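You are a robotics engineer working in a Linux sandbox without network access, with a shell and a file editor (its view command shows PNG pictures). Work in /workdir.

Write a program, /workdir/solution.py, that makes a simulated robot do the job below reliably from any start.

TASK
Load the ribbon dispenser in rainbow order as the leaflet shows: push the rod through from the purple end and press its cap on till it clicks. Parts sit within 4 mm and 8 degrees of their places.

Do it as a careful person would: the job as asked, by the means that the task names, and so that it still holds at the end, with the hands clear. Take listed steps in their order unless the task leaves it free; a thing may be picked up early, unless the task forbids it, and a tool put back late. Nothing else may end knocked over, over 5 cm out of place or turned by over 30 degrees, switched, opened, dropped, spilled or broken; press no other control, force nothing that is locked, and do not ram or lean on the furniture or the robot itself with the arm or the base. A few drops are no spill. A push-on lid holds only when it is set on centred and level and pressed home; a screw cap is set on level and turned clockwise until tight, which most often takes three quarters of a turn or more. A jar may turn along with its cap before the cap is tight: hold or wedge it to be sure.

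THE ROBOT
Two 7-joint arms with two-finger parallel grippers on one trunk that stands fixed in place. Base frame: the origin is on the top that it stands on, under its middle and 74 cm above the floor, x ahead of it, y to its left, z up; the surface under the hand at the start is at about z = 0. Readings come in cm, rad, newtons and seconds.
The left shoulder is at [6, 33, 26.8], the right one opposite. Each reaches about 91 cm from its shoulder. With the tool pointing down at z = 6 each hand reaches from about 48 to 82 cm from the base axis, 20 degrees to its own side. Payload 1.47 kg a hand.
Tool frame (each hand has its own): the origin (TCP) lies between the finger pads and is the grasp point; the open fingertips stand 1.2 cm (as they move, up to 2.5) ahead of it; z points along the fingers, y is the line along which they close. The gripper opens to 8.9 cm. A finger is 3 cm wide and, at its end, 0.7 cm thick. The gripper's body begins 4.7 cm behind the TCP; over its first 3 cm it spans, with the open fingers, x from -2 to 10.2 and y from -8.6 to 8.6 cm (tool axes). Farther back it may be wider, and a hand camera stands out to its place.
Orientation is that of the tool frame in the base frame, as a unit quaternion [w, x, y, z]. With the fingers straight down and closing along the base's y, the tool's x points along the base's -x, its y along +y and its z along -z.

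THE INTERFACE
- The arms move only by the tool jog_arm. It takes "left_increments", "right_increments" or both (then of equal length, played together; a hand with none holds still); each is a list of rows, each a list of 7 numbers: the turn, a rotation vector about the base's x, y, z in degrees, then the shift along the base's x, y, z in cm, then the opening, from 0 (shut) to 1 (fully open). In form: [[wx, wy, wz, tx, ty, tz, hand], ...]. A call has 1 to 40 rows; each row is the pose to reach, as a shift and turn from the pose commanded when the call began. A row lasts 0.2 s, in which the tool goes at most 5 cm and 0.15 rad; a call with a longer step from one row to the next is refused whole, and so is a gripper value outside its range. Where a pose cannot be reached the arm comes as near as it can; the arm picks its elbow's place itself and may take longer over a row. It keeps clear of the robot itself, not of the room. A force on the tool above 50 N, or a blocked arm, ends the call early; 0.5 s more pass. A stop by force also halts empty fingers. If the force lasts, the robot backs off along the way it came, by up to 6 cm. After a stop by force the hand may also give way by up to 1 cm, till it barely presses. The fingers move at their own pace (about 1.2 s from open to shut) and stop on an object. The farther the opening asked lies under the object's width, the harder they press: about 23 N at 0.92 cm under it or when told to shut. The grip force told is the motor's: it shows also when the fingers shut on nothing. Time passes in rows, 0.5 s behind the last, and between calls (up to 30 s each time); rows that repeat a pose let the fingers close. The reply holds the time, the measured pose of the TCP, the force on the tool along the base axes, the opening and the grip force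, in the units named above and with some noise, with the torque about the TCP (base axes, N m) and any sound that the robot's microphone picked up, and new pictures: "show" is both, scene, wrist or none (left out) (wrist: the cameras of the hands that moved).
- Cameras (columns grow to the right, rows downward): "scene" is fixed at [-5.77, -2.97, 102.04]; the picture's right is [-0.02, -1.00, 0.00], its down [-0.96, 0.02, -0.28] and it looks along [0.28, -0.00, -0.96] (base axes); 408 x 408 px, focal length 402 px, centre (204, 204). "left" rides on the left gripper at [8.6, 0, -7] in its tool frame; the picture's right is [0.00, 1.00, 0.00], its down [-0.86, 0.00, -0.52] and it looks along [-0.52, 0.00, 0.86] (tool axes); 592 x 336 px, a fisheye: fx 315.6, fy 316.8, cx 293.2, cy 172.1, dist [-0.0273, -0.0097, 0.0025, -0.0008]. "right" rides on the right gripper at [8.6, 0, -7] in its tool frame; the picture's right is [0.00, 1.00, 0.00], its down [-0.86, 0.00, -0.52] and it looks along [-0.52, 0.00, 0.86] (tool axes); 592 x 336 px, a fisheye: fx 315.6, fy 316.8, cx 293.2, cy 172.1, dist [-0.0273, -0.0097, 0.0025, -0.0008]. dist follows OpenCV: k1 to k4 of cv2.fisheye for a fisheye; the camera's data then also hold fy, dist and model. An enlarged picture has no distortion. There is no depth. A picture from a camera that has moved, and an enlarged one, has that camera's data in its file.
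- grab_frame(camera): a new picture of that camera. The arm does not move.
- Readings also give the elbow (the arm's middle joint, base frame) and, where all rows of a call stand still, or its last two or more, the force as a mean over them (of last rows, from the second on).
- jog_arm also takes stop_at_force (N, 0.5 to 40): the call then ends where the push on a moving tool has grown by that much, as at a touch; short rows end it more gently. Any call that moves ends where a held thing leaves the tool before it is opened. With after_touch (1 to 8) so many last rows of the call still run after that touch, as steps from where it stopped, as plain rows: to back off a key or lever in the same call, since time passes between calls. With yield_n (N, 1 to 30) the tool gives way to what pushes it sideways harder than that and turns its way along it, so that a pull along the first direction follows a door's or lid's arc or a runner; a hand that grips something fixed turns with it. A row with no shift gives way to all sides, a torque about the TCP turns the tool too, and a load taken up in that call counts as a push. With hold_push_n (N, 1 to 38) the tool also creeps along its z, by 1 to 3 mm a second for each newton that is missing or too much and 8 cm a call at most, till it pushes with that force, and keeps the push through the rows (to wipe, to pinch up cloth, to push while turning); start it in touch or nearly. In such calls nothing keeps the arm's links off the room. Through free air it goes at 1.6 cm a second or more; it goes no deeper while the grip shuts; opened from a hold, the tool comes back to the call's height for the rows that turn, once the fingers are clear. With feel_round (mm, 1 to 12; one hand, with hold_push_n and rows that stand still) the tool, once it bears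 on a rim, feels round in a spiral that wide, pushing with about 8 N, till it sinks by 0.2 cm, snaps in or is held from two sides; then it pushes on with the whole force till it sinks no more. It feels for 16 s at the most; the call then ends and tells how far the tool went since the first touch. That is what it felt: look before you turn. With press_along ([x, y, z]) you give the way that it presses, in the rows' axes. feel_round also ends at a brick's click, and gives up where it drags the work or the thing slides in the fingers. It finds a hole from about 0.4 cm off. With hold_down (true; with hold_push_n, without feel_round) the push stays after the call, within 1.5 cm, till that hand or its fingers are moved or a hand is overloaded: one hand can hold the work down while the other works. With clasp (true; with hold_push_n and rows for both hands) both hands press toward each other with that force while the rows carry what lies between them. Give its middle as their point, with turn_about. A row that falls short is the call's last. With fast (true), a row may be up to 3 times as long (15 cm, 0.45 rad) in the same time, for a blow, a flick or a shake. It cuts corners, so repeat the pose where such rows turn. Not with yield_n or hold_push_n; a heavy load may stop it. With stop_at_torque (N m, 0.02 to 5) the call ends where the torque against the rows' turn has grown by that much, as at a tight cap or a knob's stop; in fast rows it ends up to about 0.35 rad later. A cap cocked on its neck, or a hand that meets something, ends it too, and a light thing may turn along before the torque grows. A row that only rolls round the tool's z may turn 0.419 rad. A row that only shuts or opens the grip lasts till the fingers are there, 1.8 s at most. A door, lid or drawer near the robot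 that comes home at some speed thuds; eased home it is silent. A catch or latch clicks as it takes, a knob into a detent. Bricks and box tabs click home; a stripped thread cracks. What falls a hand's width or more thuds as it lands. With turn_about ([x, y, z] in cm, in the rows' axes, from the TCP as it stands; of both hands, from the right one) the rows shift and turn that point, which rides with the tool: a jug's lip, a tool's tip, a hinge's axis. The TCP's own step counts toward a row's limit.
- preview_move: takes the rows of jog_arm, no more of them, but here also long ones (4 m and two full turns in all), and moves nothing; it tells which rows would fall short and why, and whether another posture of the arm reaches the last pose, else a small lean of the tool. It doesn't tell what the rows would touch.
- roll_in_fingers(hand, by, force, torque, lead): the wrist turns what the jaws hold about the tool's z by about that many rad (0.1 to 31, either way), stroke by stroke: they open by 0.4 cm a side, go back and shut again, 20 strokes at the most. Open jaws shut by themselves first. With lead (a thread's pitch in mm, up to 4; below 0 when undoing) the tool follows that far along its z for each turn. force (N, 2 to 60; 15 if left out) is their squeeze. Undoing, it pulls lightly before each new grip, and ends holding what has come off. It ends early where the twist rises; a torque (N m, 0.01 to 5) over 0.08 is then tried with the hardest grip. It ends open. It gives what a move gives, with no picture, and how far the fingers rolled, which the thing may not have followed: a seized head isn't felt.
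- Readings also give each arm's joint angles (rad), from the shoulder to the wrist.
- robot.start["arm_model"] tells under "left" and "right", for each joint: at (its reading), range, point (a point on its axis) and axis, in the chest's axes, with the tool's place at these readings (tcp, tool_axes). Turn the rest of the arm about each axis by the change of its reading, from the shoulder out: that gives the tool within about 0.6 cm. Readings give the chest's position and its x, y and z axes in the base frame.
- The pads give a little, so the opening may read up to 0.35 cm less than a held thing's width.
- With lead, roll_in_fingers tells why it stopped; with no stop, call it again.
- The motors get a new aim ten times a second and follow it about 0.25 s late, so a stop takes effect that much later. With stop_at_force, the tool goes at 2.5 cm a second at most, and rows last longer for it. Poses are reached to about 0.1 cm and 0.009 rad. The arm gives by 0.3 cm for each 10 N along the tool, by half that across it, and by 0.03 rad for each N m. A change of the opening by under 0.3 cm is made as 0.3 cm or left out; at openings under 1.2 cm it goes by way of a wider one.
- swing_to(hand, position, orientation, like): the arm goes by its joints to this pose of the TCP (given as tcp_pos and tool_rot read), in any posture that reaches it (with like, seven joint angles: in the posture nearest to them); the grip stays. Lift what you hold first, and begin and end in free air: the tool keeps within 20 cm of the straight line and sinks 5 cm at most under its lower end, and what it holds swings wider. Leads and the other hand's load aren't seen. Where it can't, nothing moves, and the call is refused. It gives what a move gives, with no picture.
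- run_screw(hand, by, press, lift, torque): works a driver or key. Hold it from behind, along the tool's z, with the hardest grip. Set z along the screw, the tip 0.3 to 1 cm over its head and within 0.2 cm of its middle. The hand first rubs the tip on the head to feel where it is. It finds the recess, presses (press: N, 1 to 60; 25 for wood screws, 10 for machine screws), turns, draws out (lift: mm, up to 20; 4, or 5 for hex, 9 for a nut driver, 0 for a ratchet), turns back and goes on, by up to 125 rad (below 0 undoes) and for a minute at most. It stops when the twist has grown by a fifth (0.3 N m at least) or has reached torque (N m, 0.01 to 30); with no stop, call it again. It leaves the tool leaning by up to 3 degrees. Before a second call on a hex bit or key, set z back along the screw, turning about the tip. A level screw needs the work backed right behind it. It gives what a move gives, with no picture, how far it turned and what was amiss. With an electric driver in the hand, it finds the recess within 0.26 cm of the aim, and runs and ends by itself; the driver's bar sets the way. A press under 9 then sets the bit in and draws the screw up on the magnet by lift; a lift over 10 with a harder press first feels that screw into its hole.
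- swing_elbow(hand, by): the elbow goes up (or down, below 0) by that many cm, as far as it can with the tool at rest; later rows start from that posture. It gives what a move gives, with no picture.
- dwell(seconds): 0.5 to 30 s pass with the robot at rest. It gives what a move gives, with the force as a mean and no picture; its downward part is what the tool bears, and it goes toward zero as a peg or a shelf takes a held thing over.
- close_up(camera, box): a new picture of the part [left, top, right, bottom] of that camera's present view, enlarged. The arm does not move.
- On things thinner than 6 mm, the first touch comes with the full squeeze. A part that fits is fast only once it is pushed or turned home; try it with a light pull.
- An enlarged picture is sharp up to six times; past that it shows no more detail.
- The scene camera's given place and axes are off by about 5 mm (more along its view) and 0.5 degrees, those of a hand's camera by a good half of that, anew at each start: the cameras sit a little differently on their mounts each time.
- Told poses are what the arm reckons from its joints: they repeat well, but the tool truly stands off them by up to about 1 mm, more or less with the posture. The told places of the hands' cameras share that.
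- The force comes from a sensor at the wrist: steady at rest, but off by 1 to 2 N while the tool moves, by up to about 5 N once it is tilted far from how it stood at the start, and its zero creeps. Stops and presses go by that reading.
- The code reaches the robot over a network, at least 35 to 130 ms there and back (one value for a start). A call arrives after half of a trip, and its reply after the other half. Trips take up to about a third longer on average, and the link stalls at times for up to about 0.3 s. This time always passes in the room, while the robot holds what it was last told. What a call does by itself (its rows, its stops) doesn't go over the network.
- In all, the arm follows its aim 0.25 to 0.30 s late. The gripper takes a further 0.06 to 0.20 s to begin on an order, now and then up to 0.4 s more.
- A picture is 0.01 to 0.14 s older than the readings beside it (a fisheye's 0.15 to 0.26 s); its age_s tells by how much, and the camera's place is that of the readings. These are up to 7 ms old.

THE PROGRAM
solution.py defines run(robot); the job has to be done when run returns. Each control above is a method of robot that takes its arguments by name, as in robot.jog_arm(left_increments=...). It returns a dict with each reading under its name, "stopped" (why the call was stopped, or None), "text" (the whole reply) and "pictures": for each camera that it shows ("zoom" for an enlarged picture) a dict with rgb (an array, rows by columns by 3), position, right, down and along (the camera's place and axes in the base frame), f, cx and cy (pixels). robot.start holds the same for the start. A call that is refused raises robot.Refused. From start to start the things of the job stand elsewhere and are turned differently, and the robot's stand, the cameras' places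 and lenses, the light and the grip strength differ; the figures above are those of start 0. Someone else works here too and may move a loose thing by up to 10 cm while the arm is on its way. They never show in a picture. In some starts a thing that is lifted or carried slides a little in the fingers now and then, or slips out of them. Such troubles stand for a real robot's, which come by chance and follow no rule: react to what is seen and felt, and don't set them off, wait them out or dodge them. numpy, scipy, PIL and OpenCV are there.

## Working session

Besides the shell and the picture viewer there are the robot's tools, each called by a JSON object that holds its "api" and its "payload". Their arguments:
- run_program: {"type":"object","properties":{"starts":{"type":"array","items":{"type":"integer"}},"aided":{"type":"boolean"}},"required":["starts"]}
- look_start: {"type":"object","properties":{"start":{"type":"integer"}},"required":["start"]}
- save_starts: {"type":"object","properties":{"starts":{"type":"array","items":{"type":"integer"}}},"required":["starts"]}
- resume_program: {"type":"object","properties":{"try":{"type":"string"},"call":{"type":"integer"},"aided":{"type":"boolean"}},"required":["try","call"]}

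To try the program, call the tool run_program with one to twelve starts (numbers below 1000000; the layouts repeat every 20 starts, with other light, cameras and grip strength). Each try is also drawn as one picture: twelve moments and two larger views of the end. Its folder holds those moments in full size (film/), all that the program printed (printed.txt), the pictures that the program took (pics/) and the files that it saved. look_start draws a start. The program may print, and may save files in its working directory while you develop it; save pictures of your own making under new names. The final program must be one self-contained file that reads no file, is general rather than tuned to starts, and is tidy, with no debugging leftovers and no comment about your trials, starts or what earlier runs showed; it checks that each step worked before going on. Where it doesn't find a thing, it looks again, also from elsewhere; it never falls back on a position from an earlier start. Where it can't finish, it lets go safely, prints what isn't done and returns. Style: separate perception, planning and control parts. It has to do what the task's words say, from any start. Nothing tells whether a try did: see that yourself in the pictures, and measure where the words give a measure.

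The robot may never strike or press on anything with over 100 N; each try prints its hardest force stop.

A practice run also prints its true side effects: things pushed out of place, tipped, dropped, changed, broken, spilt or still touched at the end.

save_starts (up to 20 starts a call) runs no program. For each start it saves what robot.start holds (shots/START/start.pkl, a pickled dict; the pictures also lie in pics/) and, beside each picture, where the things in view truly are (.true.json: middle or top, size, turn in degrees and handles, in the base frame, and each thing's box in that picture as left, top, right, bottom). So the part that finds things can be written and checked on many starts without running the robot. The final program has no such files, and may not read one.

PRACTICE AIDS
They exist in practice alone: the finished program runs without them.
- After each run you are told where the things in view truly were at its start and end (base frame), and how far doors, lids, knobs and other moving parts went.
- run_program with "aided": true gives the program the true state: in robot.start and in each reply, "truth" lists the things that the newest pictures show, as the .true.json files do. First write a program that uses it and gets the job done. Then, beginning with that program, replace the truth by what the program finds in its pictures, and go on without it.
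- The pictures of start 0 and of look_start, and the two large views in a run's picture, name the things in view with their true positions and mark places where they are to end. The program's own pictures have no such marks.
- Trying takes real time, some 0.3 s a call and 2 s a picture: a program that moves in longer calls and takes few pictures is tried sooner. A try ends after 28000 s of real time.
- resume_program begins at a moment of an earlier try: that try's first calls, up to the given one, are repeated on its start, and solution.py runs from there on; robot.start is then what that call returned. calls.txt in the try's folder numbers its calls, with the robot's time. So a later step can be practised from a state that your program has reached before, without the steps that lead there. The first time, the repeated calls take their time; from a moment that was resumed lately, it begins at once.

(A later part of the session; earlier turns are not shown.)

View /workdir/v/sc0.png

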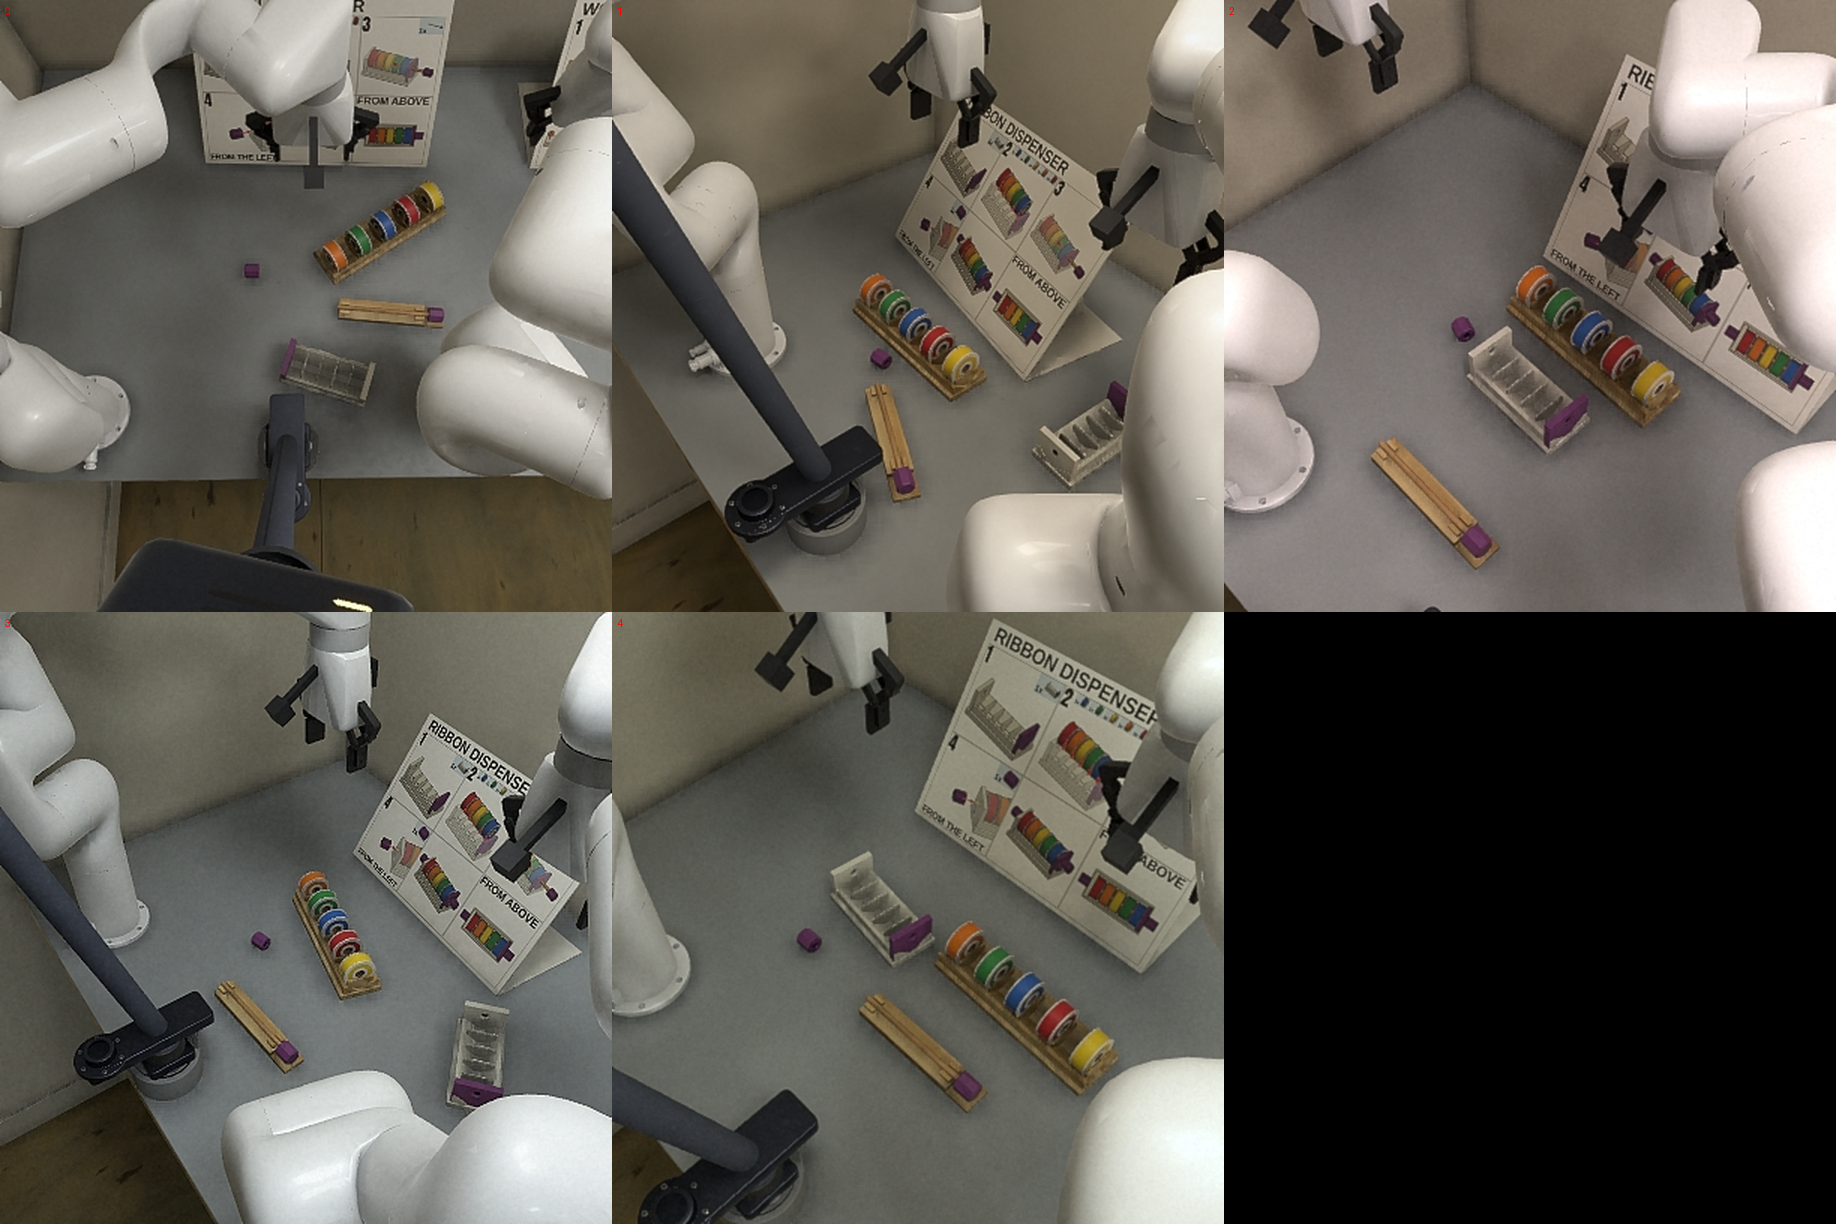

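View /workdir/v/sc1.png

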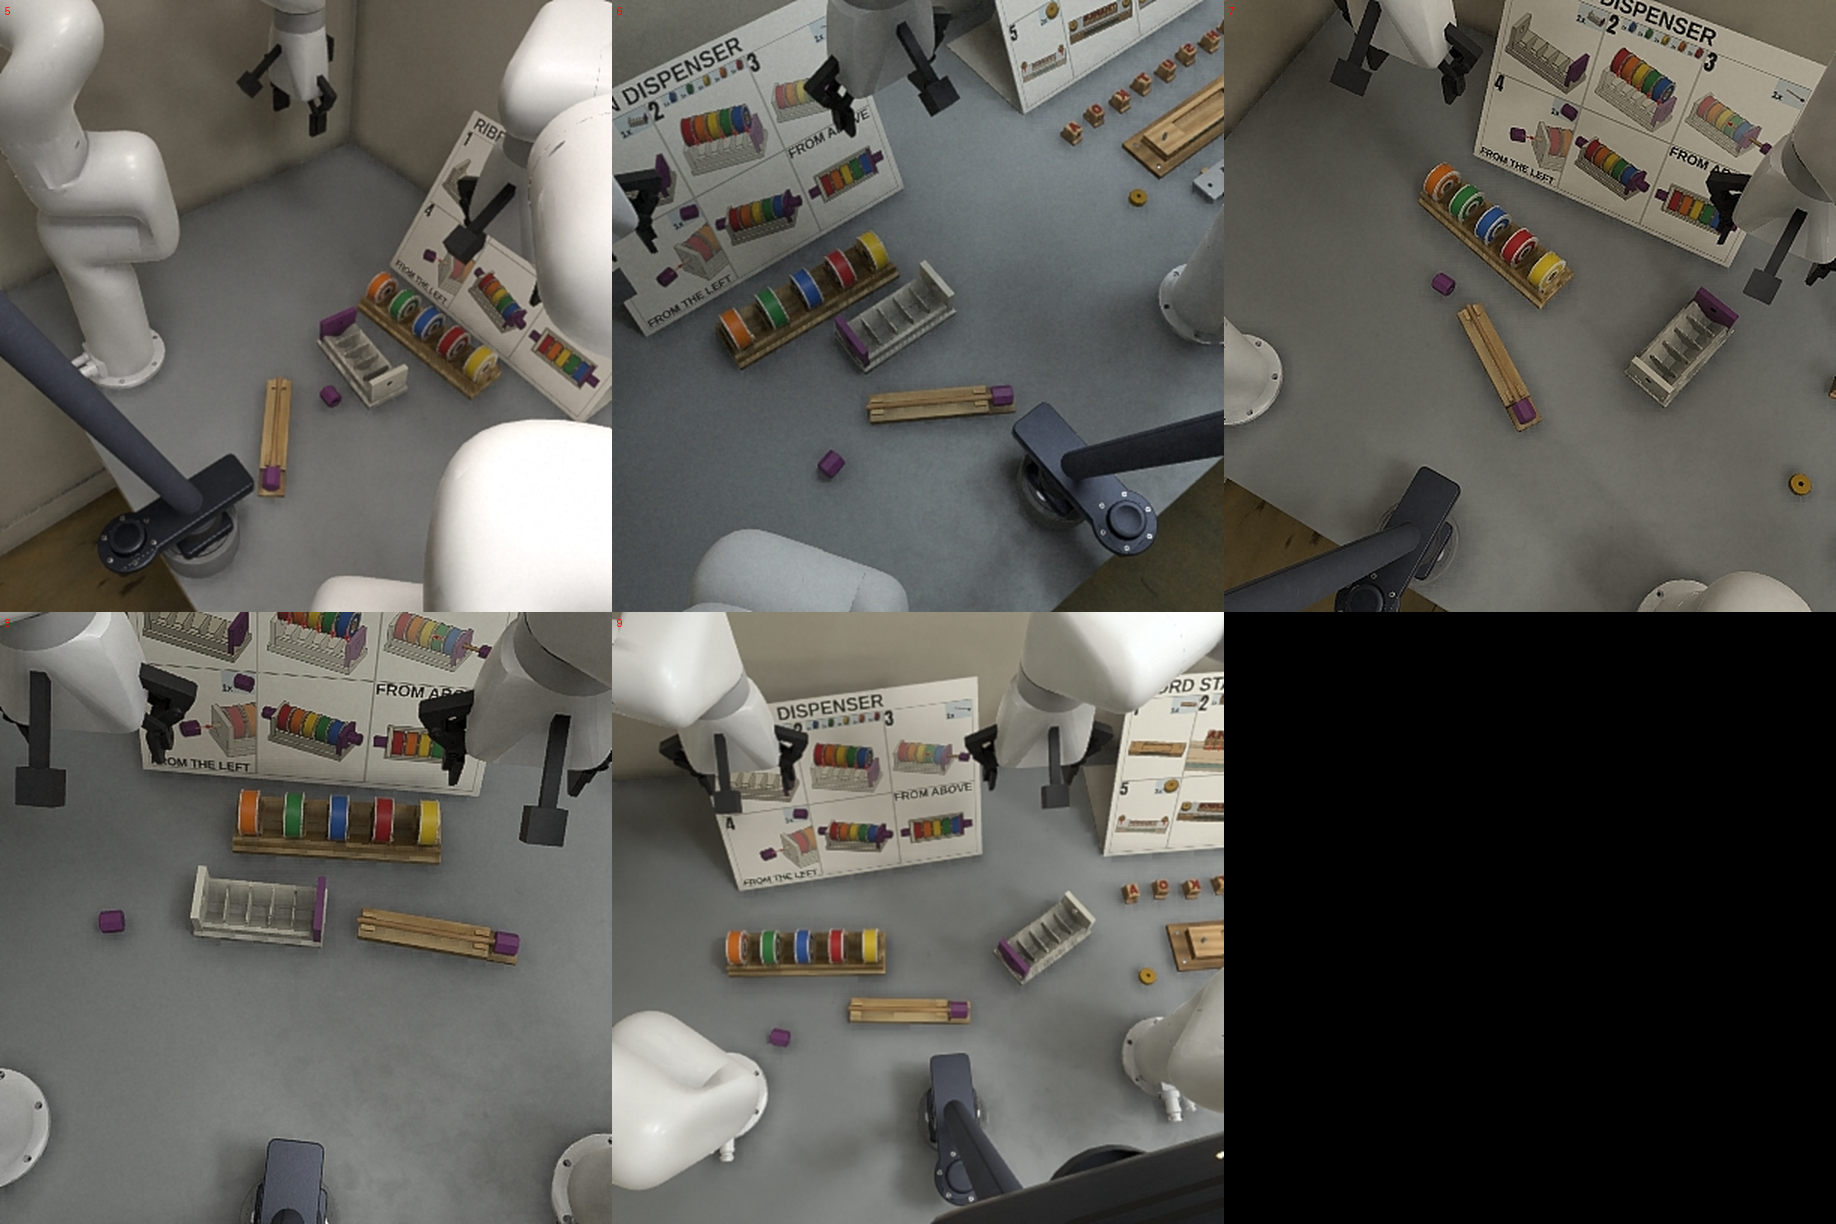

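View /workdir/v/sc2.png

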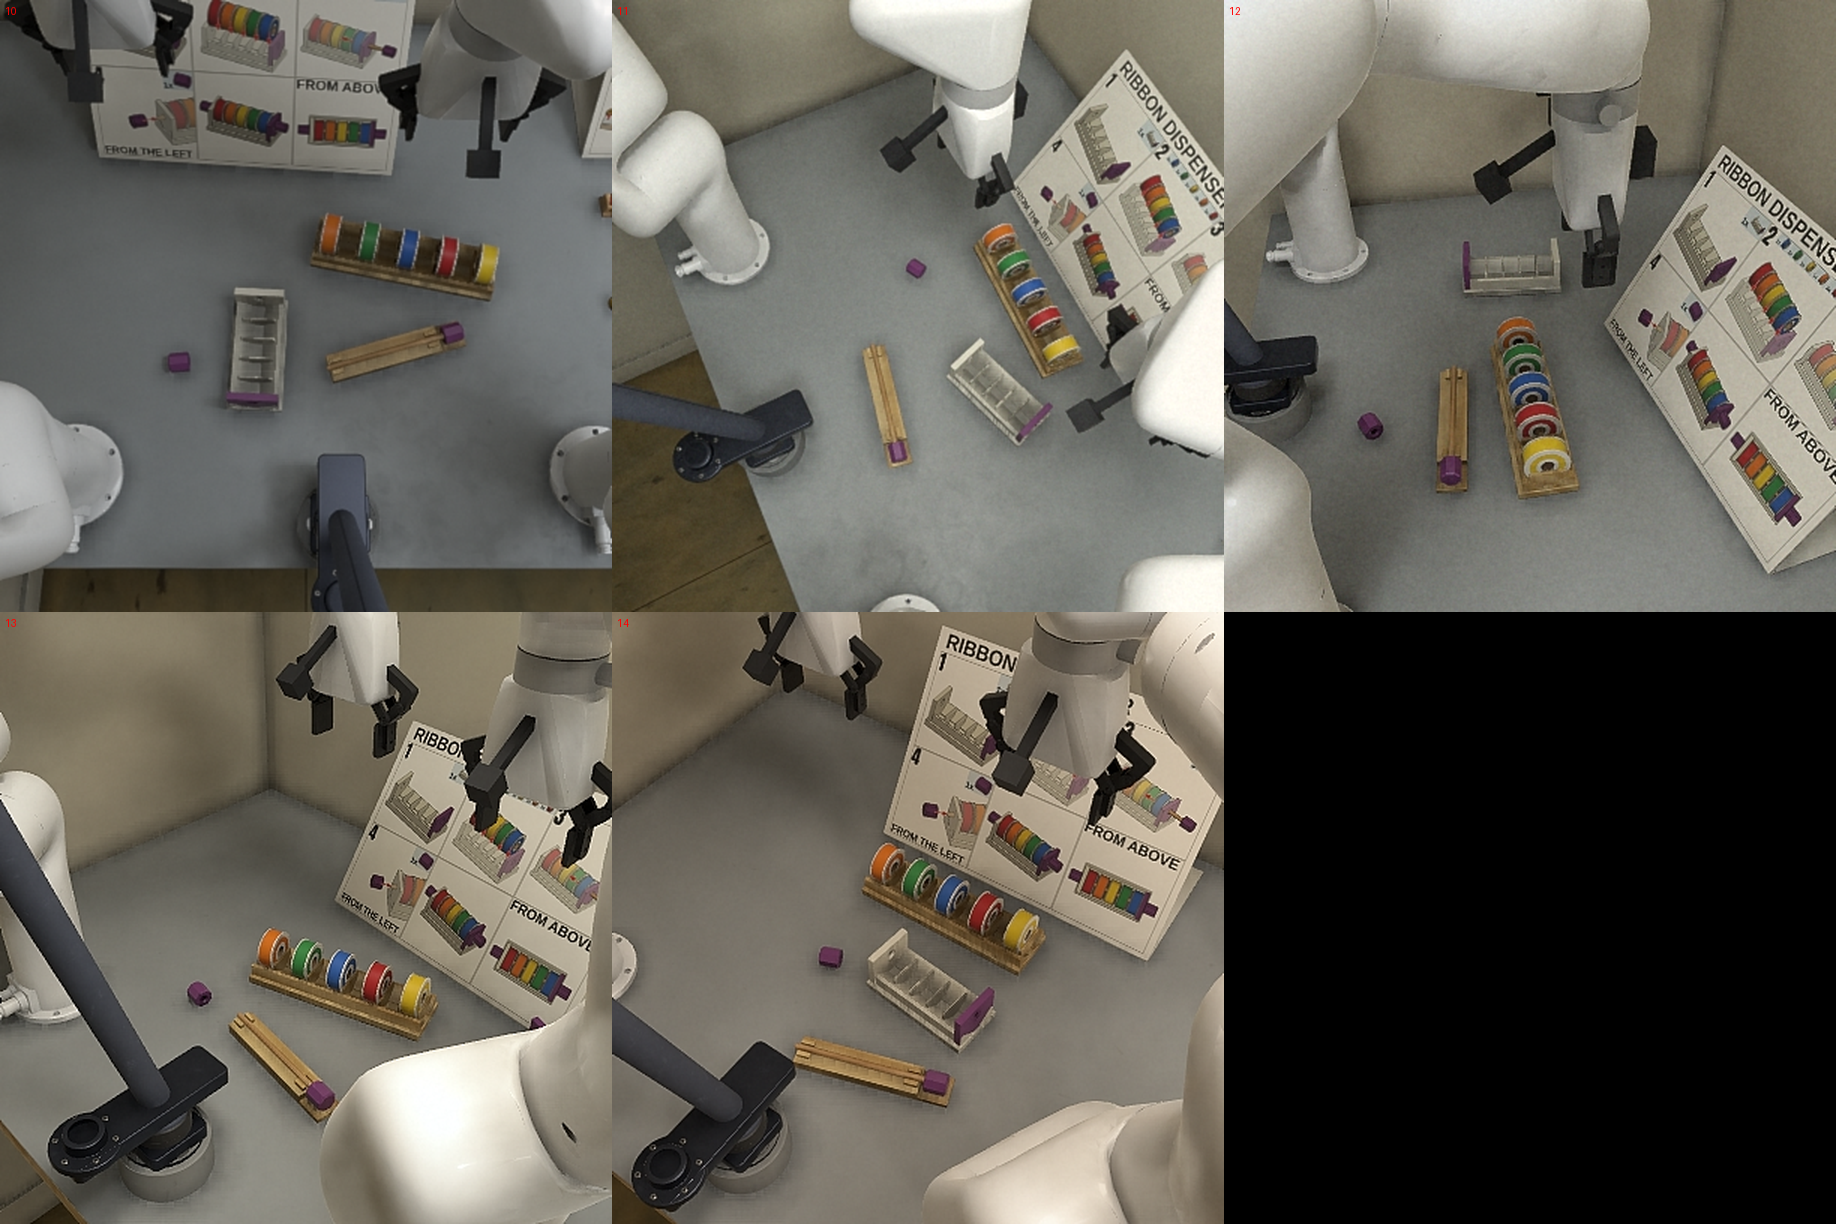

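View /workdir/v/sc3.png

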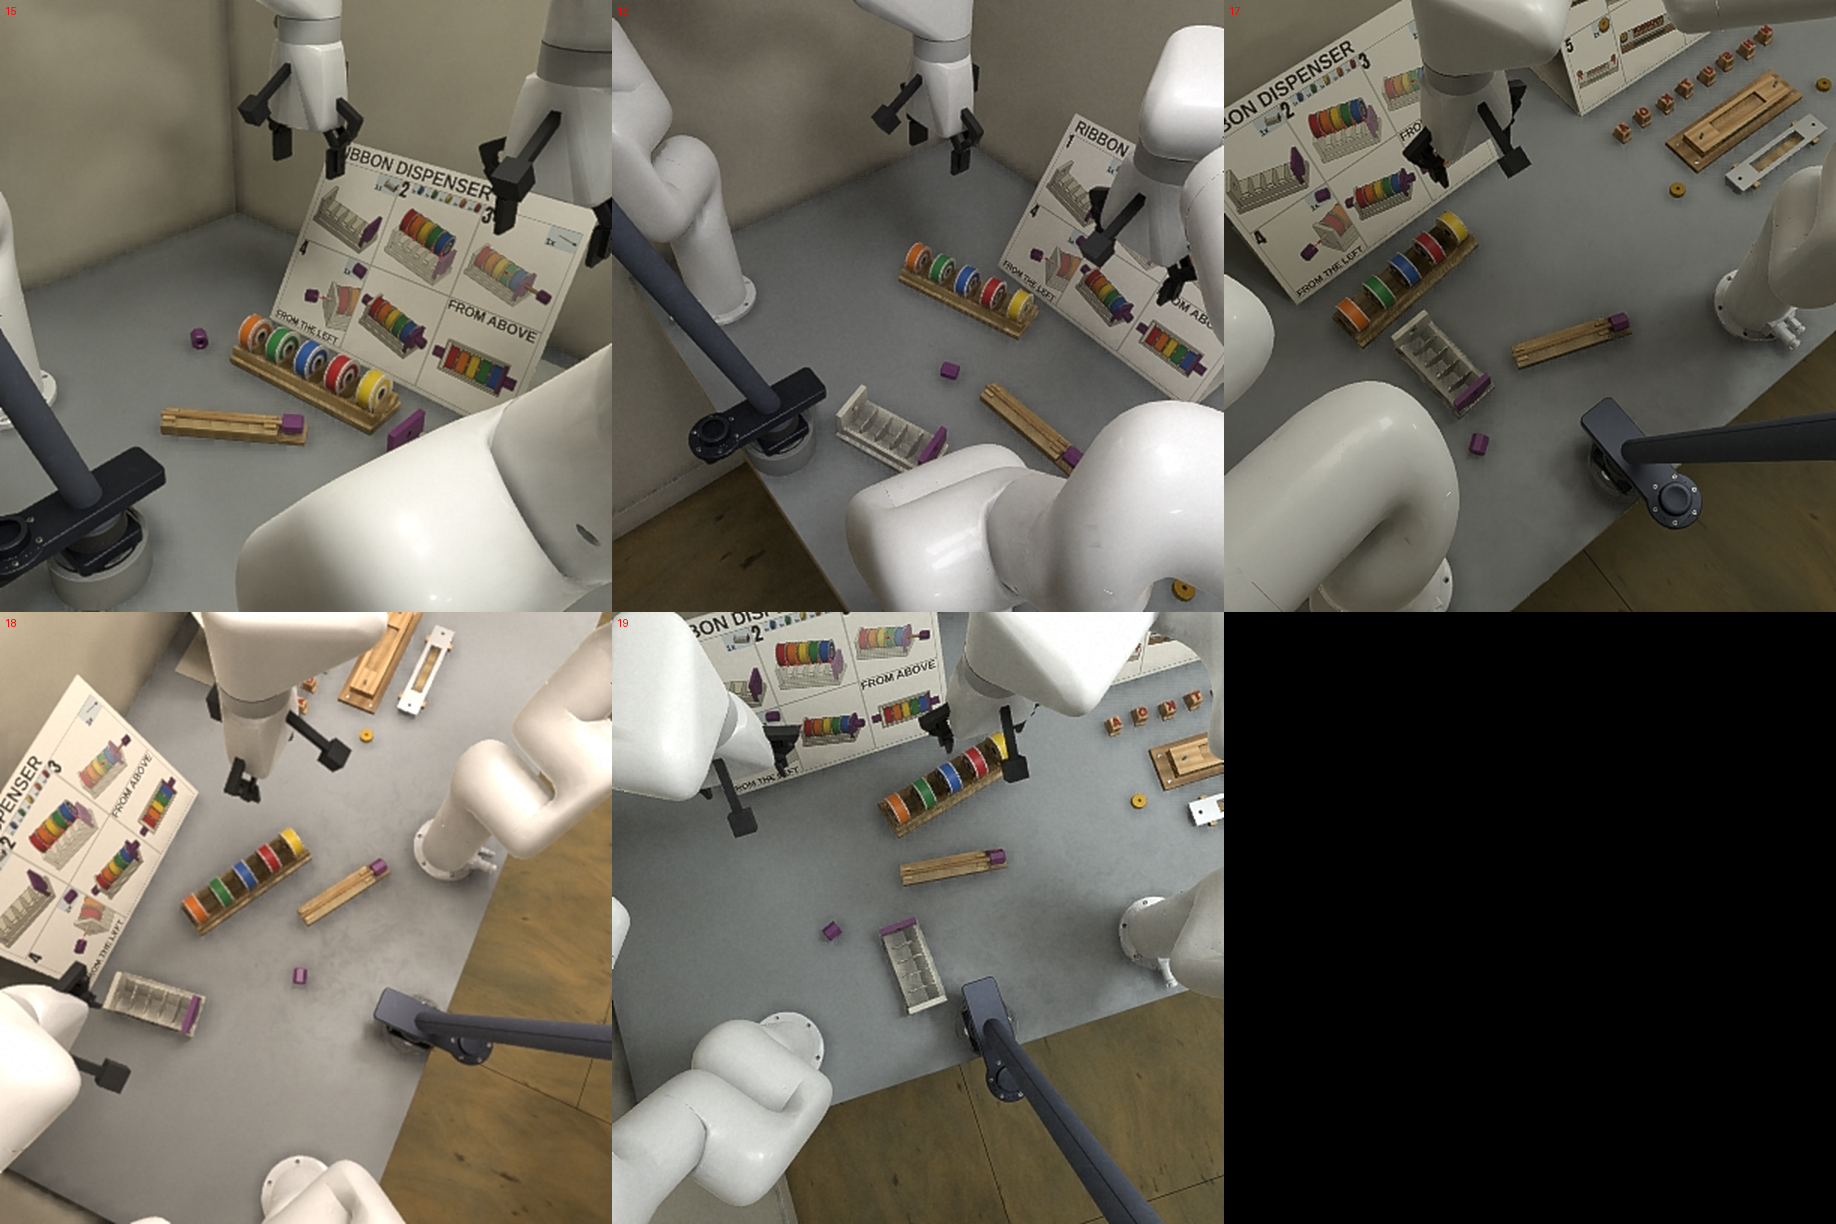

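```bash
cd /workdir; python3 -c "
import pickle,json
for i in range(20):
    T={}
    for c in ['scene','left','right']:
        for t in json.load(open(f'shots/{i}/pics/000_{c}.true.json'))['things']: T[t['name']]=t
    s=pickle.load(open(f'shots/{i}/start.pkl','rb'))
    print('---',i,s['left_tcp_pos'],s['right_tcp_pos'],s['pictures']['scene']['position'],s['pictures']['scene']['f'])
    oth=[]
    for n,t in T.items():
        if any(k in n for k in ['spool','cradle','rod','cap','leaflet']): print('  ',n,t['centre'],t['size'],t['yaw'],t['tilt'])
        else: oth.append((n,t['centre'][:2]))
    print('   oth',oth)
"
```

```text
--- 0 [38.98, -4.09, 28.67] [38.08, -38.2, 33.43] [ -5.77  -2.97 102.04] 402.1
   dispenser cradle [12.1, -6.5, 2.9] [15.0, 7.2, 5.8] 72.0 0
   red ribbon spool [40.8, -21.3, 4.2] [5.3, 5.3, 2.1] 33.0 90
   orange ribbon spool [32.4, -8.1, 4.2] [5.3, 5.3, 2.1] 33.0 90
   yellow ribbon spool [43.7, -25.6, 4.2] [5.3, 5.3, 2.1] 33.0 90
   green ribbon spool [35.2, -12.5, 4.2] [5.3, 5.3, 2.1] 33.0 90
   blue ribbon spool [38.0, -16.9, 4.2] [5.3, 5.3, 2.1] 33.0 90
   wooden rod [22.8, -17.8, 2.0] [2.4, 2.4, 18.4] 84.0 90
   purple end cap [30.8, 6.4, 1.2] [2.4, 2.4, 2.6] 89.0 90
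   leaflet [62.0, -5.7, 13.3] [42.0, 19.3, 26.5] -92.0 0
   spool rest [38.0, -16.9, 1.8] [25.0, 7.2, 3.6] -57.0 0
   rod rest [22.8, -18.1, 1.1] [18.5, 3.6, 2.2] -96.0 0
   oth [('letter a block', [43.5, -48.8]), ('thumb nut', [29.0, -48.5]), ('letter o block', [43.9, -54.0]), ('letter k block', [43.5, -59.2]), ('stamp mount', [33.5, -67.0])]
--- 1 [33.78, 19.85, 35.38] [37.38, -11.48, 30.48] [-20.22 -42.03  76.03] 456.0
   dispenser cradle [34.5, -12.4, 2.9] [15.0, 7.2, 5.8] -1.0 0
   red ribbon spool [27.8, 12.2, 4.2] [5.3, 5.3, 2.1] 1.0 90
   orange ribbon spool [27.6, 27.8, 4.2] [5.3, 5.3, 2.1] 1.0 90
   yellow ribbon spool [27.8, 7.0, 4.2] [5.3, 5.3, 2.1] 1.0 90
   green ribbon spool [27.7, 22.6, 4.2] [5.3, 5.3, 2.1] 1.0 90
   blue ribbon spool [27.7, 17.4, 4.2] [5.3, 5.3, 2.1] 1.0 90
   wooden rod [13.3, 4.7, 2.0] [2.4, 2.4, 18.4] 66.0 90
   purple end cap [20.9, 17.4, 1.2] [2.4, 2.4, 2.6] 97.0 90
   leaflet [48.4, 20.4, 13.3] [42.0, 19.3, 26.5] -99.0 0
   spool rest [27.7, 17.4, 1.8] [25.0, 7.2, 3.6] -89.0 0
   rod rest [13.2, 4.4, 1.1] [18.5, 3.6, 2.2] -114.0 0
   oth [('letter a block', [38.5, -33.8]), ('thumb nut', [24.0, -33.5]), ('letter o block', [38.9, -39.0]), ('letter k block', [38.5, -44.2])]
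--- 2 [37.75, 46.15, 33.69] [45.73, 7.19, 24.92] [ -5.52 -22.86  88.59] 551.9
   dispenser cradle [34.2, 16.4, 2.9] [15.0, 7.2, 5.8] -94.0 0
   red ribbon spool [45.0, 10.6, 4.2] [5.3, 5.3, 2.1] -4.0 90
   orange ribbon spool [45.9, 26.2, 4.2] [5.3, 5.3, 2.1] -4.0 90
   yellow ribbon spool [44.6, 5.4, 4.2] [5.3, 5.3, 2.1] -4.0 90
   green ribbon spool [45.6, 21.0, 4.2] [5.3, 5.3, 2.1] -4.0 90
   blue ribbon spool [45.3, 15.8, 4.2] [5.3, 5.3, 2.1] -4.0 90
   wooden rod [16.8, 14.9, 2.0] [2.4, 2.4, 18.4] 88.0 90
   purple end cap [35.8, 29.8, 1.2] [2.4, 2.4, 2.6] 71.0 90
   leaflet [62.7, 10.6, 13.3] [42.0, 19.3, 26.5] -90.0 0
   spool rest [45.3, 15.8, 1.8] [25.0, 7.2, 3.6] -94.0 0
   rod rest [16.8, 14.5, 1.1] [18.5, 3.6, 2.2] -92.0 0
   oth [('letter a block', [43.5, -28.8])]
--- 3 [37.47, 11.32, 34.67] [37.39, -27.31, 35.64] [-14.59 -54.95  82.08] 440.9
   dispenser cradle [36.7, -25.4, 2.9] [15.0, 7.2, 5.8] -141.0 0
   red ribbon spool [33.6, 1.8, 4.2] [5.3, 5.3, 2.1] -17.0 90
   orange ribbon spool [38.1, 16.7, 4.2] [5.3, 5.3, 2.1] -17.0 90
   yellow ribbon spool [32.1, -3.2, 4.2] [5.3, 5.3, 2.1] -17.0 90
   green ribbon spool [36.6, 11.7, 4.2] [5.3, 5.3, 2.1] -17.0 90
   blue ribbon spool [35.1, 6.8, 4.2] [5.3, 5.3, 2.1] -17.0 90
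   wooden rod [14.6, -0.6, 2.0] [2.4, 2.4, 18.4] 93.0 90
   purple end cap [24.4, 13.3, 1.2] [2.4, 2.4, 2.6] 102.0 90
   spool rest [35.1, 6.8, 1.8] [25.0, 7.2, 3.6] -107.0 0
   leaflet [60.4, 2.1, 13.3] [42.0, 19.3, 26.5] -95.0 0
   rod rest [14.6, -1.0, 1.1] [18.5, 3.6, 2.2] -87.0 0
   oth [('letter a block', [43.5, -43.8]), ('thumb nut', [29.0, -43.5]), ('letter o block', [43.9, -49.0]), ('letter k block', [43.5, -54.2])]
--- 4 [38.34, 25.87, 29.86] [44.58, -12.42, 28.27] [ -7.24 -30.59  83.34] 506.5
   dispenser cradle [34.3, 17.6, 2.9] [15.0, 7.2, 5.8] -98.0 0
   red ribbon spool [36.7, -10.7, 4.2] [5.3, 5.3, 2.1] -3.0 90
   orange ribbon spool [37.5, 4.9, 4.2] [5.3, 5.3, 2.1] -3.0 90
   yellow ribbon spool [36.5, -15.9, 4.2] [5.3, 5.3, 2.1] -3.0 90
   green ribbon spool [37.2, -0.3, 4.2] [5.3, 5.3, 2.1] -3.0 90
   blue ribbon spool [37.0, -5.5, 4.2] [5.3, 5.3, 2.1] -3.0 90
   wooden rod [23.8, -0.3, 2.0] [2.4, 2.4, 18.4] 90.0 90
   purple end cap [24.6, 21.3, 1.2] [2.4, 2.4, 2.6] 91.0 90
   spool rest [37.0, -5.5, 1.8] [25.0, 7.2, 3.6] -93.0 0
   leaflet [61.9, 8.1, 13.3] [42.0, 19.3, 26.5] -90.0 0
   rod rest [23.8, -0.6, 1.1] [18.5, 3.6, 2.2] -90.0 0
   oth [('letter a block', [43.5, -38.8]), ('thumb nut', [29.0, -38.5]), ('letter o block', [43.9, -44.0])]
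--- 5 [46.18, 40.35, 25.54] [38.29, -8.36, 32.39] [-12.56 -37.4   82.61] 441.2
   dispenser cradle [34.5, 8.9, 2.9] [15.0, 7.2, 5.8] 83.0 0
   red ribbon spool [46.7, 1.4, 4.2] [5.3, 5.3, 2.1] 3.0 90
   orange ribbon spool [45.9, 17.0, 4.2] [5.3, 5.3, 2.1] 3.0 90
   yellow ribbon spool [47.0, -3.8, 4.2] [5.3, 5.3, 2.1] 3.0 90
   green ribbon spool [46.2, 11.8, 4.2] [5.3, 5.3, 2.1] 3.0 90
   blue ribbon spool [46.5, 6.6, 4.2] [5.3, 5.3, 2.1] 3.0 90
   wooden rod [16.6, 6.8, 2.0] [2.4, 2.4, 18.4] 50.0 90
   purple end cap [26.8, 6.8, 1.2] [2.4, 2.4, 2.6] 85.0 90
   leaflet [62.9, 2.1, 13.3] [42.0, 19.3, 26.5] -91.0 0
   spool rest [46.5, 6.6, 1.8] [25.0, 7.2, 3.6] -87.0 0
   rod rest [16.4, 6.5, 1.1] [18.5, 3.6, 2.2] -130.0 0
   oth [('letter a block', [43.5, -38.8]), ('thumb nut', [29.0, -38.5])]
--- 6 [39.73, 28.88, 30.71] [38.91, -4.11, 31.57] [-8.24 27.95 93.17] 512.7
   dispenser cradle [29.6, 2.1, 2.9] [15.0, 7.2, 5.8] 88.0 0
   red ribbon spool [39.2, 4.2, 4.2] [5.3, 5.3, 2.1] -4.0 90
   orange ribbon spool [40.2, 19.7, 4.2] [5.3, 5.3, 2.1] -4.0 90
   yellow ribbon spool [38.8, -1.0, 4.2] [5.3, 5.3, 2.1] -4.0 90
   green ribbon spool [39.9, 14.5, 4.2] [5.3, 5.3, 2.1] -4.0 90
   blue ribbon spool [39.5, 9.3, 4.2] [5.3, 5.3, 2.1] -4.0 90
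   wooden rod [17.0, 4.7, 2.0] [2.4, 2.4, 18.4] 57.0 90
   purple end cap [19.0, 20.1, 1.2] [2.4, 2.4, 2.6] 102.0 90
   leaflet [57.3, 7.9, 13.3] [42.0, 19.3, 26.5] -93.0 0
   spool rest [39.5, 9.3, 1.8] [25.0, 7.2, 3.6] -94.0 0
   rod rest [16.8, 4.4, 1.1] [18.5, 3.6, 2.2] -123.0 0
   oth []
--- 7 [41.15, 21.18, 31.53] [41.28, -21.03, 28.16] [ -0.74 -16.07  91.97] 481.4
   dispenser cradle [38.0, -17.8, 2.9] [15.0, 7.2, 5.8] -15.0 0
   red ribbon spool [40.0, 8.0, 4.2] [5.3, 5.3, 2.1] -15.0 90
   orange ribbon spool [44.0, 23.1, 4.2] [5.3, 5.3, 2.1] -15.0 90
   yellow ribbon spool [38.6, 3.0, 4.2] [5.3, 5.3, 2.1] -15.0 90
   green ribbon spool [42.7, 18.1, 4.2] [5.3, 5.3, 2.1] -15.0 90
   blue ribbon spool [41.3, 13.0, 4.2] [5.3, 5.3, 2.1] -15.0 90
   wooden rod [24.7, 3.1, 2.0] [2.4, 2.4, 18.4] 56.0 90
   purple end cap [31.2, 15.5, 1.2] [2.4, 2.4, 2.6] 83.0 90
   spool rest [41.3, 13.0, 1.8] [25.0, 7.2, 3.6] -105.0 0
   leaflet [62.4, 2.2, 13.3] [42.0, 19.3, 26.5] -89.0 0
   rod rest [24.5, 2.8, 1.1] [18.5, 3.6, 2.2] -124.0 0
   oth [('letter a block', [43.5, -38.8]), ('thumb nut', [29.0, -38.5]), ('letter o block', [43.9, -44.0]), ('letter k block', [43.5, -49.2])]
--- 8 [34.62, 18.3, 34.69] [36.27, -14.77, 32.63] [ 2.32 -1.94 89.45] 535.7
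   dispenser cradle [33.3, 7.2, 2.9] [15.0, 7.2, 5.8] -90.0 0
   red ribbon spool [45.0, -5.9, 4.2] [5.3, 5.3, 2.1] 2.0 90
   orange ribbon spool [44.4, 9.7, 4.2] [5.3, 5.3, 2.1] 2.0 90
   yellow ribbon spool [45.2, -11.1, 4.2] [5.3, 5.3, 2.1] 2.0 90
   green ribbon spool [44.6, 4.5, 4.2] [5.3, 5.3, 2.1] 2.0 90
   blue ribbon spool [44.8, -0.7, 4.2] [5.3, 5.3, 2.1] 2.0 90
   wooden rod [32.6, -13.2, 2.0] [2.4, 2.4, 18.4] 86.0 90
   purple end cap [30.2, 24.2, 1.2] [2.4, 2.4, 2.6] 101.0 90
   rod rest [32.5, -13.6, 1.1] [18.5, 3.6, 2.2] -94.0 0
   spool rest [44.8, -0.7, 1.8] [25.0, 7.2, 3.6] -88.0 0
   leaflet [60.8, 3.4, 13.3] [42.0, 19.3, 26.5] -89.0 0
   oth [('letter a block', [43.5, -38.8]), ('thumb nut', [29.0, -38.5]), ('letter o block', [43.9, -44.0])]
--- 9 [40.14, 23.02, 30.34] [37.25, -12.2, 31.5] [-9.06  5.82 94.81] 417.4
   dispenser cradle [26.2, -17.7, 2.9] [15.0, 7.2, 5.8] 122.0 0
   red ribbon spool [26.9, 15.2, 4.2] [5.3, 5.3, 2.1] -4.0 90
   orange ribbon spool [28.0, 30.8, 4.2] [5.3, 5.3, 2.1] -4.0 90
   yellow ribbon spool [26.5, 10.0, 4.2] [5.3, 5.3, 2.1] -4.0 90
   green ribbon spool [27.6, 25.6, 4.2] [5.3, 5.3, 2.1] -4.0 90
   blue ribbon spool [27.2, 20.4, 4.2] [5.3, 5.3, 2.1] -4.0 90
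   wooden rod [16.4, 5.0, 2.0] [2.4, 2.4, 18.4] 84.0 90
   purple end cap [13.8, 24.8, 1.2] [2.4, 2.4, 2.6] 73.0 90
   leaflet [51.2, 11.8, 13.3] [42.0, 19.3, 26.5] -85.0 0
   spool rest [27.2, 20.4, 1.8] [25.0, 7.2, 3.6] -94.0 0
   rod rest [16.4, 4.7, 1.1] [18.5, 3.6, 2.2] -96.0 0
   oth [('letter a block', [33.5, -33.8]), ('letter o block', [33.9, -39.0]), ('thumb nut', [19.0, -33.5]), ('letter k block', [33.5, -44.2])]
--- 10 [43.68, 23.38, 32.85] [37.65, -10.9, 31.07] [-4.49  4.4  97.85] 504.3
   dispenser cradle [21.7, 10.2, 2.9] [15.0, 7.2, 5.8] 178.0 0
   red ribbon spool [34.2, -14.7, 4.2] [5.3, 5.3, 2.1] -12.0 90
   orange ribbon spool [37.4, 0.6, 4.2] [5.3, 5.3, 2.1] -12.0 90
   yellow ribbon spool [33.1, -19.8, 4.2] [5.3, 5.3, 2.1] -12.0 90
   green ribbon spool [36.3, -4.5, 4.2] [5.3, 5.3, 2.1] -12.0 90
   blue ribbon spool [35.3, -9.6, 4.2] [5.3, 5.3, 2.1] -12.0 90
   wooden rod [22.0, -7.7, 2.0] [2.4, 2.4, 18.4] 106.0 90
   purple end cap [20.3, 20.4, 1.2] [2.4, 2.4, 2.6] 96.0 90
   spool rest [35.2, -9.6, 1.8] [25.0, 7.2, 3.6] -102.0 0
   leaflet [59.1, 12.0, 13.3] [42.0, 19.3, 26.5] -94.0 0
   rod rest [22.1, -8.0, 1.1] [18.5, 3.6, 2.2] -74.0 0
   oth [('letter a block', [43.5, -38.8]), ('thumb nut', [29.0, -38.5]), ('letter o block', [43.9, -44.0])]
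--- 11 [37.25, 12.07, 31.1] [41.39, -20.79, 27.18] [ 11.19 -26.08  97.51] 437.3
   dispenser cradle [33.5, -8.7, 2.9] [15.0, 7.2, 5.8] -72.0 0
   red ribbon spool [44.9, -2.4, 4.2] [5.3, 5.3, 2.1] -3.0 90
   orange ribbon spool [45.8, 13.2, 4.2] [5.3, 5.3, 2.1] -3.0 90
   yellow ribbon spool [44.7, -7.6, 4.2] [5.3, 5.3, 2.1] -3.0 90
   green ribbon spool [45.5, 8.0, 4.2] [5.3, 5.3, 2.1] -3.0 90
   blue ribbon spool [45.2, 2.8, 4.2] [5.3, 5.3, 2.1] -3.0 90
   wooden rod [17.8, -2.2, 2.0] [2.4, 2.4, 18.4] 77.0 90
   purple end cap [31.9, 15.8, 1.2] [2.4, 2.4, 2.6] 117.0 90
   spool rest [45.2, 2.8, 1.8] [25.0, 7.2, 3.6] -93.0 0
   leaflet [62.2, 1.4, 13.3] [42.0, 19.3, 26.5] -92.0 0
   rod rest [17.7, -2.5, 1.1] [18.5, 3.6, 2.2] -103.0 0
   oth [('letter a block', [43.5, -43.8]), ('thumb nut', [29.0, -43.5]), ('letter o block', [43.9, -49.0]), ('letter k block', [43.5, -54.2])]
--- 12 [41.92, 28.65, 26.49] [37.93, -9.65, 28.86] [ 22.51 -66.77  71.05] 487.3
   dispenser cradle [34.4, 22.2, 2.9] [15.0, 7.2, 5.8] 174.0 0
   red ribbon spool [32.7, -10.8, 4.2] [5.3, 5.3, 2.1] 0.0 90
   orange ribbon spool [32.7, 4.8, 4.2] [5.3, 5.3, 2.1] 0.0 90
   yellow ribbon spool [32.8, -16.0, 4.2] [5.3, 5.3, 2.1] 0.0 90
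   green ribbon spool [32.7, -0.4, 4.2] [5.3, 5.3, 2.1] 0.0 90
   blue ribbon spool [32.7, -5.6, 4.2] [5.3, 5.3, 2.1] 0.0 90
   wooden rod [22.8, -6.3, 2.0] [2.4, 2.4, 18.4] 84.0 90
   purple end cap [12.6, -5.0, 1.2] [2.4, 2.4, 2.6] 115.0 90
   spool rest [32.7, -5.6, 1.8] [25.0, 7.2, 3.6] -90.0 0
   leaflet [59.3, -9.5, 13.3] [42.0, 19.3, 26.5] -80.0 0
   rod rest [22.7, -6.7, 1.1] [18.5, 3.6, 2.2] -96.0 0
   oth []
--- 13 [38.04, 9.29, 34.63] [35.71, -16.09, 32.16] [-25.79 -47.16  68.15] 510.0
   dispenser cradle [33.8, -18.8, 2.9] [15.0, 7.2, 5.8] -22.0 0
   red ribbon spool [34.4, 0.2, 4.2] [5.3, 5.3, 2.1] 17.0 90
   orange ribbon spool [29.8, 15.2, 4.2] [5.3, 5.3, 2.1] 17.0 90
   yellow ribbon spool [35.9, -4.7, 4.2] [5.3, 5.3, 2.1] 17.0 90
   green ribbon spool [31.4, 10.2, 4.2] [5.3, 5.3, 2.1] 17.0 90
   blue ribbon spool [32.9, 5.2, 4.2] [5.3, 5.3, 2.1] 17.0 90
   wooden rod [18.0, 1.4, 2.0] [2.4, 2.4, 18.4] 82.0 90
   purple end cap [18.7, 18.0, 1.2] [2.4, 2.4, 2.6] 80.0 90
   leaflet [55.9, -0.7, 13.3] [42.0, 19.3, 26.5] -96.0 0
   spool rest [32.9, 5.2, 1.8] [25.0, 7.2, 3.6] -73.0 0
   rod rest [17.9, 1.1, 1.1] [18.5, 3.6, 2.2] -98.0 0
   oth [('letter a block', [38.5, -38.8]), ('thumb nut', [24.0, -38.5]), ('letter o block', [38.9, -44.0])]
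--- 14 [41.8, 19.88, 26.95] [36.8, -13.43, 31.63] [-18.03 -36.06  81.56] 529.8
   dispenser cradle [27.3, -5.6, 2.9] [15.0, 7.2, 5.8] -96.0 0
   red ribbon spool [40.4, -5.4, 4.2] [5.3, 5.3, 2.1] 0.0 90
   orange ribbon spool [40.3, 10.2, 4.2] [5.3, 5.3, 2.1] 0.0 90
   yellow ribbon spool [40.4, -10.6, 4.2] [5.3, 5.3, 2.1] 0.0 90
   green ribbon spool [40.3, 5.0, 4.2] [5.3, 5.3, 2.1] 0.0 90
   blue ribbon spool [40.3, -0.2, 4.2] [5.3, 5.3, 2.1] 0.0 90
   wooden rod [15.1, -5.6, 2.0] [2.4, 2.4, 18.4] 108.0 90
   purple end cap [25.1, 8.3, 1.2] [2.4, 2.4, 2.6] 111.0 90
   leaflet [57.6, -4.2, 13.3] [42.0, 19.3, 26.5] -90.0 0
   spool rest [40.3, -0.2, 1.8] [25.0, 7.2, 3.6] -90.0 0
   rod rest [15.2, -5.9, 1.1] [18.5, 3.6, 2.2] -72.0 0
   oth [('letter a block', [38.5, -43.8])]
--- 15 [44.13, 13.79, 29.3] [40.73, -22.05, 31.67] [-20.74 -48.15  61.07] 474.3
   dispenser cradle [34.8, -18.9, 2.9] [15.0, 7.2, 5.8] 91.0 0
   red ribbon spool [37.8, 1.0, 4.2] [5.3, 5.3, 2.1] 5.0 90
   orange ribbon spool [36.4, 16.5, 4.2] [5.3, 5.3, 2.1] 5.0 90
   yellow ribbon spool [38.2, -4.2, 4.2] [5.3, 5.3, 2.1] 5.0 90
   green ribbon spool [36.9, 11.3, 4.2] [5.3, 5.3, 2.1] 5.0 90
   blue ribbon spool [37.3, 6.2, 4.2] [5.3, 5.3, 2.1] 5.0 90
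   wooden rod [23.2, 6.7, 2.0] [2.4, 2.4, 18.4] 128.0 90
   purple end cap [32.5, 25.1, 1.2] [2.4, 2.4, 2.6] 60.0 90
   leaflet [55.9, -57.0, 13.3] [42.0, 19.3, 26.5] -90.0 0
   spool rest [37.3, 6.2, 1.8] [25.0, 7.2, 3.6] -85.0 0
   rod rest [23.4, 6.5, 1.1] [18.5, 3.6, 2.2] -52.0 0
   oth [('letter a block', [38.5, -38.8]), ('letter o block', [38.9, -44.0]), ('thumb nut', [24.0, -38.5]), ('letter k block', [38.5, -49.2])]
--- 16 [37.53, 11.2, 29.66] [40.0, -23.25, 29.39] [-15.03 -52.04  81.68] 430.1
   dispenser cradle [12.9, -9.5, 2.9] [15.0, 7.2, 5.8] -69.0 0
   red ribbon spool [42.6, 1.7, 4.2] [5.3, 5.3, 2.1] 17.0 90
   orange ribbon spool [37.9, 16.6, 4.2] [5.3, 5.3, 2.1] 17.0 90
   yellow ribbon spool [44.1, -3.3, 4.2] [5.3, 5.3, 2.1] 17.0 90
   green ribbon spool [39.5, 11.6, 4.2] [5.3, 5.3, 2.1] 17.0 90
   blue ribbon spool [41.0, 6.6, 4.2] [5.3, 5.3, 2.1] 17.0 90
   wooden rod [30.6, -20.2, 2.0] [2.4, 2.4, 18.4] 94.0 90
   purple end cap [27.6, -4.9, 1.2] [2.4, 2.4, 2.6] 121.0 90
   spool rest [41.0, 6.6, 1.8] [25.0, 7.2, 3.6] -73.0 0
   rod rest [30.6, -20.6, 1.1] [18.5, 3.6, 2.2] -86.0 0
   leaflet [60.9, -11.5, 13.3] [42.0, 19.3, 26.5] -89.0 0
   oth [('letter a block', [43.5, -48.8]), ('thumb nut', [29.0, -48.5]), ('letter o block', [43.9, -54.0])]
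--- 17 [47.74, 37.71, 28.2] [38.83, -4.74, 28.0] [-7.95 22.67 98.04] 461.6
   dispenser cradle [27.6, 11.2, 2.9] [15.0, 7.2, 5.8] -175.0 0
   red ribbon spool [44.0, 2.0, 4.2] [5.3, 5.3, 2.1] 8.0 90
   orange ribbon spool [41.8, 17.4, 4.2] [5.3, 5.3, 2.1] 8.0 90
   yellow ribbon spool [44.8, -3.2, 4.2] [5.3, 5.3, 2.1] 8.0 90
   green ribbon spool [42.5, 12.3, 4.2] [5.3, 5.3, 2.1] 8.0 90
   blue ribbon spool [43.3, 7.1, 4.2] [5.3, 5.3, 2.1] 8.0 90
   wooden rod [19.2, -6.4, 2.0] [2.4, 2.4, 18.4] 70.0 90
   purple end cap [15.0, 14.0, 1.2] [2.4, 2.4, 2.6] 127.0 90
   spool rest [43.3, 7.1, 1.8] [25.0, 7.2, 3.6] -82.0 0
   leaflet [61.6, 2.7, 13.3] [42.0, 19.3, 26.5] -86.0 0
   rod rest [19.1, -6.8, 1.1] [18.5, 3.6, 2.2] -110.0 0
   oth [('letter a block', [43.5, -38.8]), ('thumb nut', [29.0, -38.5])]
--- 18 [40.6, 22.14, 32.94] [34.45, -18.63, 34.73] [15.05 12.54 99.15] 372.9
   dispenser cradle [41.5, 15.1, 2.9] [15.0, 7.2, 5.8] -172.0 0
   red ribbon spool [34.8, -16.1, 4.2] [5.3, 5.3, 2.1] -29.0 90
   orange ribbon spool [42.4, -2.4, 4.2] [5.3, 5.3, 2.1] -29.0 90
   yellow ribbon spool [32.3, -20.6, 4.2] [5.3, 5.3, 2.1] -29.0 90
   green ribbon spool [39.8, -7.0, 4.2] [5.3, 5.3, 2.1] -29.0 90
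   blue ribbon spool [37.3, -11.5, 4.2] [5.3, 5.3, 2.1] -29.0 90
   wooden rod [20.3, -17.0, 2.0] [2.4, 2.4, 18.4] 58.0 90
   purple end cap [21.0, 0.4, 1.2] [2.4, 2.4, 2.6] 109.0 90
   spool rest [37.3, -11.5, 1.8] [25.0, 7.2, 3.6] -119.0 0
   rod rest [20.1, -17.3, 1.1] [18.5, 3.6, 2.2] -122.0 0
   leaflet [63.3, -2.9, 13.3] [42.0, 19.3, 26.5] -90.0 0
   oth []
--- 19 [40.49, 22.41, 31.18] [38.17, -8.69, 29.02] [  7.46  11.16 103.11] 400.2
   dispenser cradle [13.0, 8.7, 2.9] [15.0, 7.2, 5.8] 3.0 0
   red ribbon spool [43.1, -11.9, 4.2] [5.3, 5.3, 2.1] 15.0 90
   orange ribbon spool [39.2, 3.2, 4.2] [5.3, 5.3, 2.1] 15.0 90
   yellow ribbon spool [44.4, -16.9, 4.2] [5.3, 5.3, 2.1] 15.0 90
   green ribbon spool [40.5, -1.8, 4.2] [5.3, 5.3, 2.1] 15.0 90
   blue ribbon spool [41.8, -6.9, 4.2] [5.3, 5.3, 2.1] 15.0 90
   wooden rod [27.5, -3.0, 2.0] [2.4, 2.4, 18.4] 83.0 90
   purple end cap [22.8, 20.0, 1.2] [2.4, 2.4, 2.6] 113.0 90
   spool rest [41.8, -6.9, 1.8] [25.0, 7.2, 3.6] -75.0 0
   rod rest [27.5, -3.4, 1.1] [18.5, 3.6, 2.2] -97.0 0
   leaflet [61.3, 10.3, 13.3] [42.0, 19.3, 26.5] -89.0 0
   oth [('letter a block', [43.5, -38.8]), ('thumb nut', [29.0, -38.5])]
```

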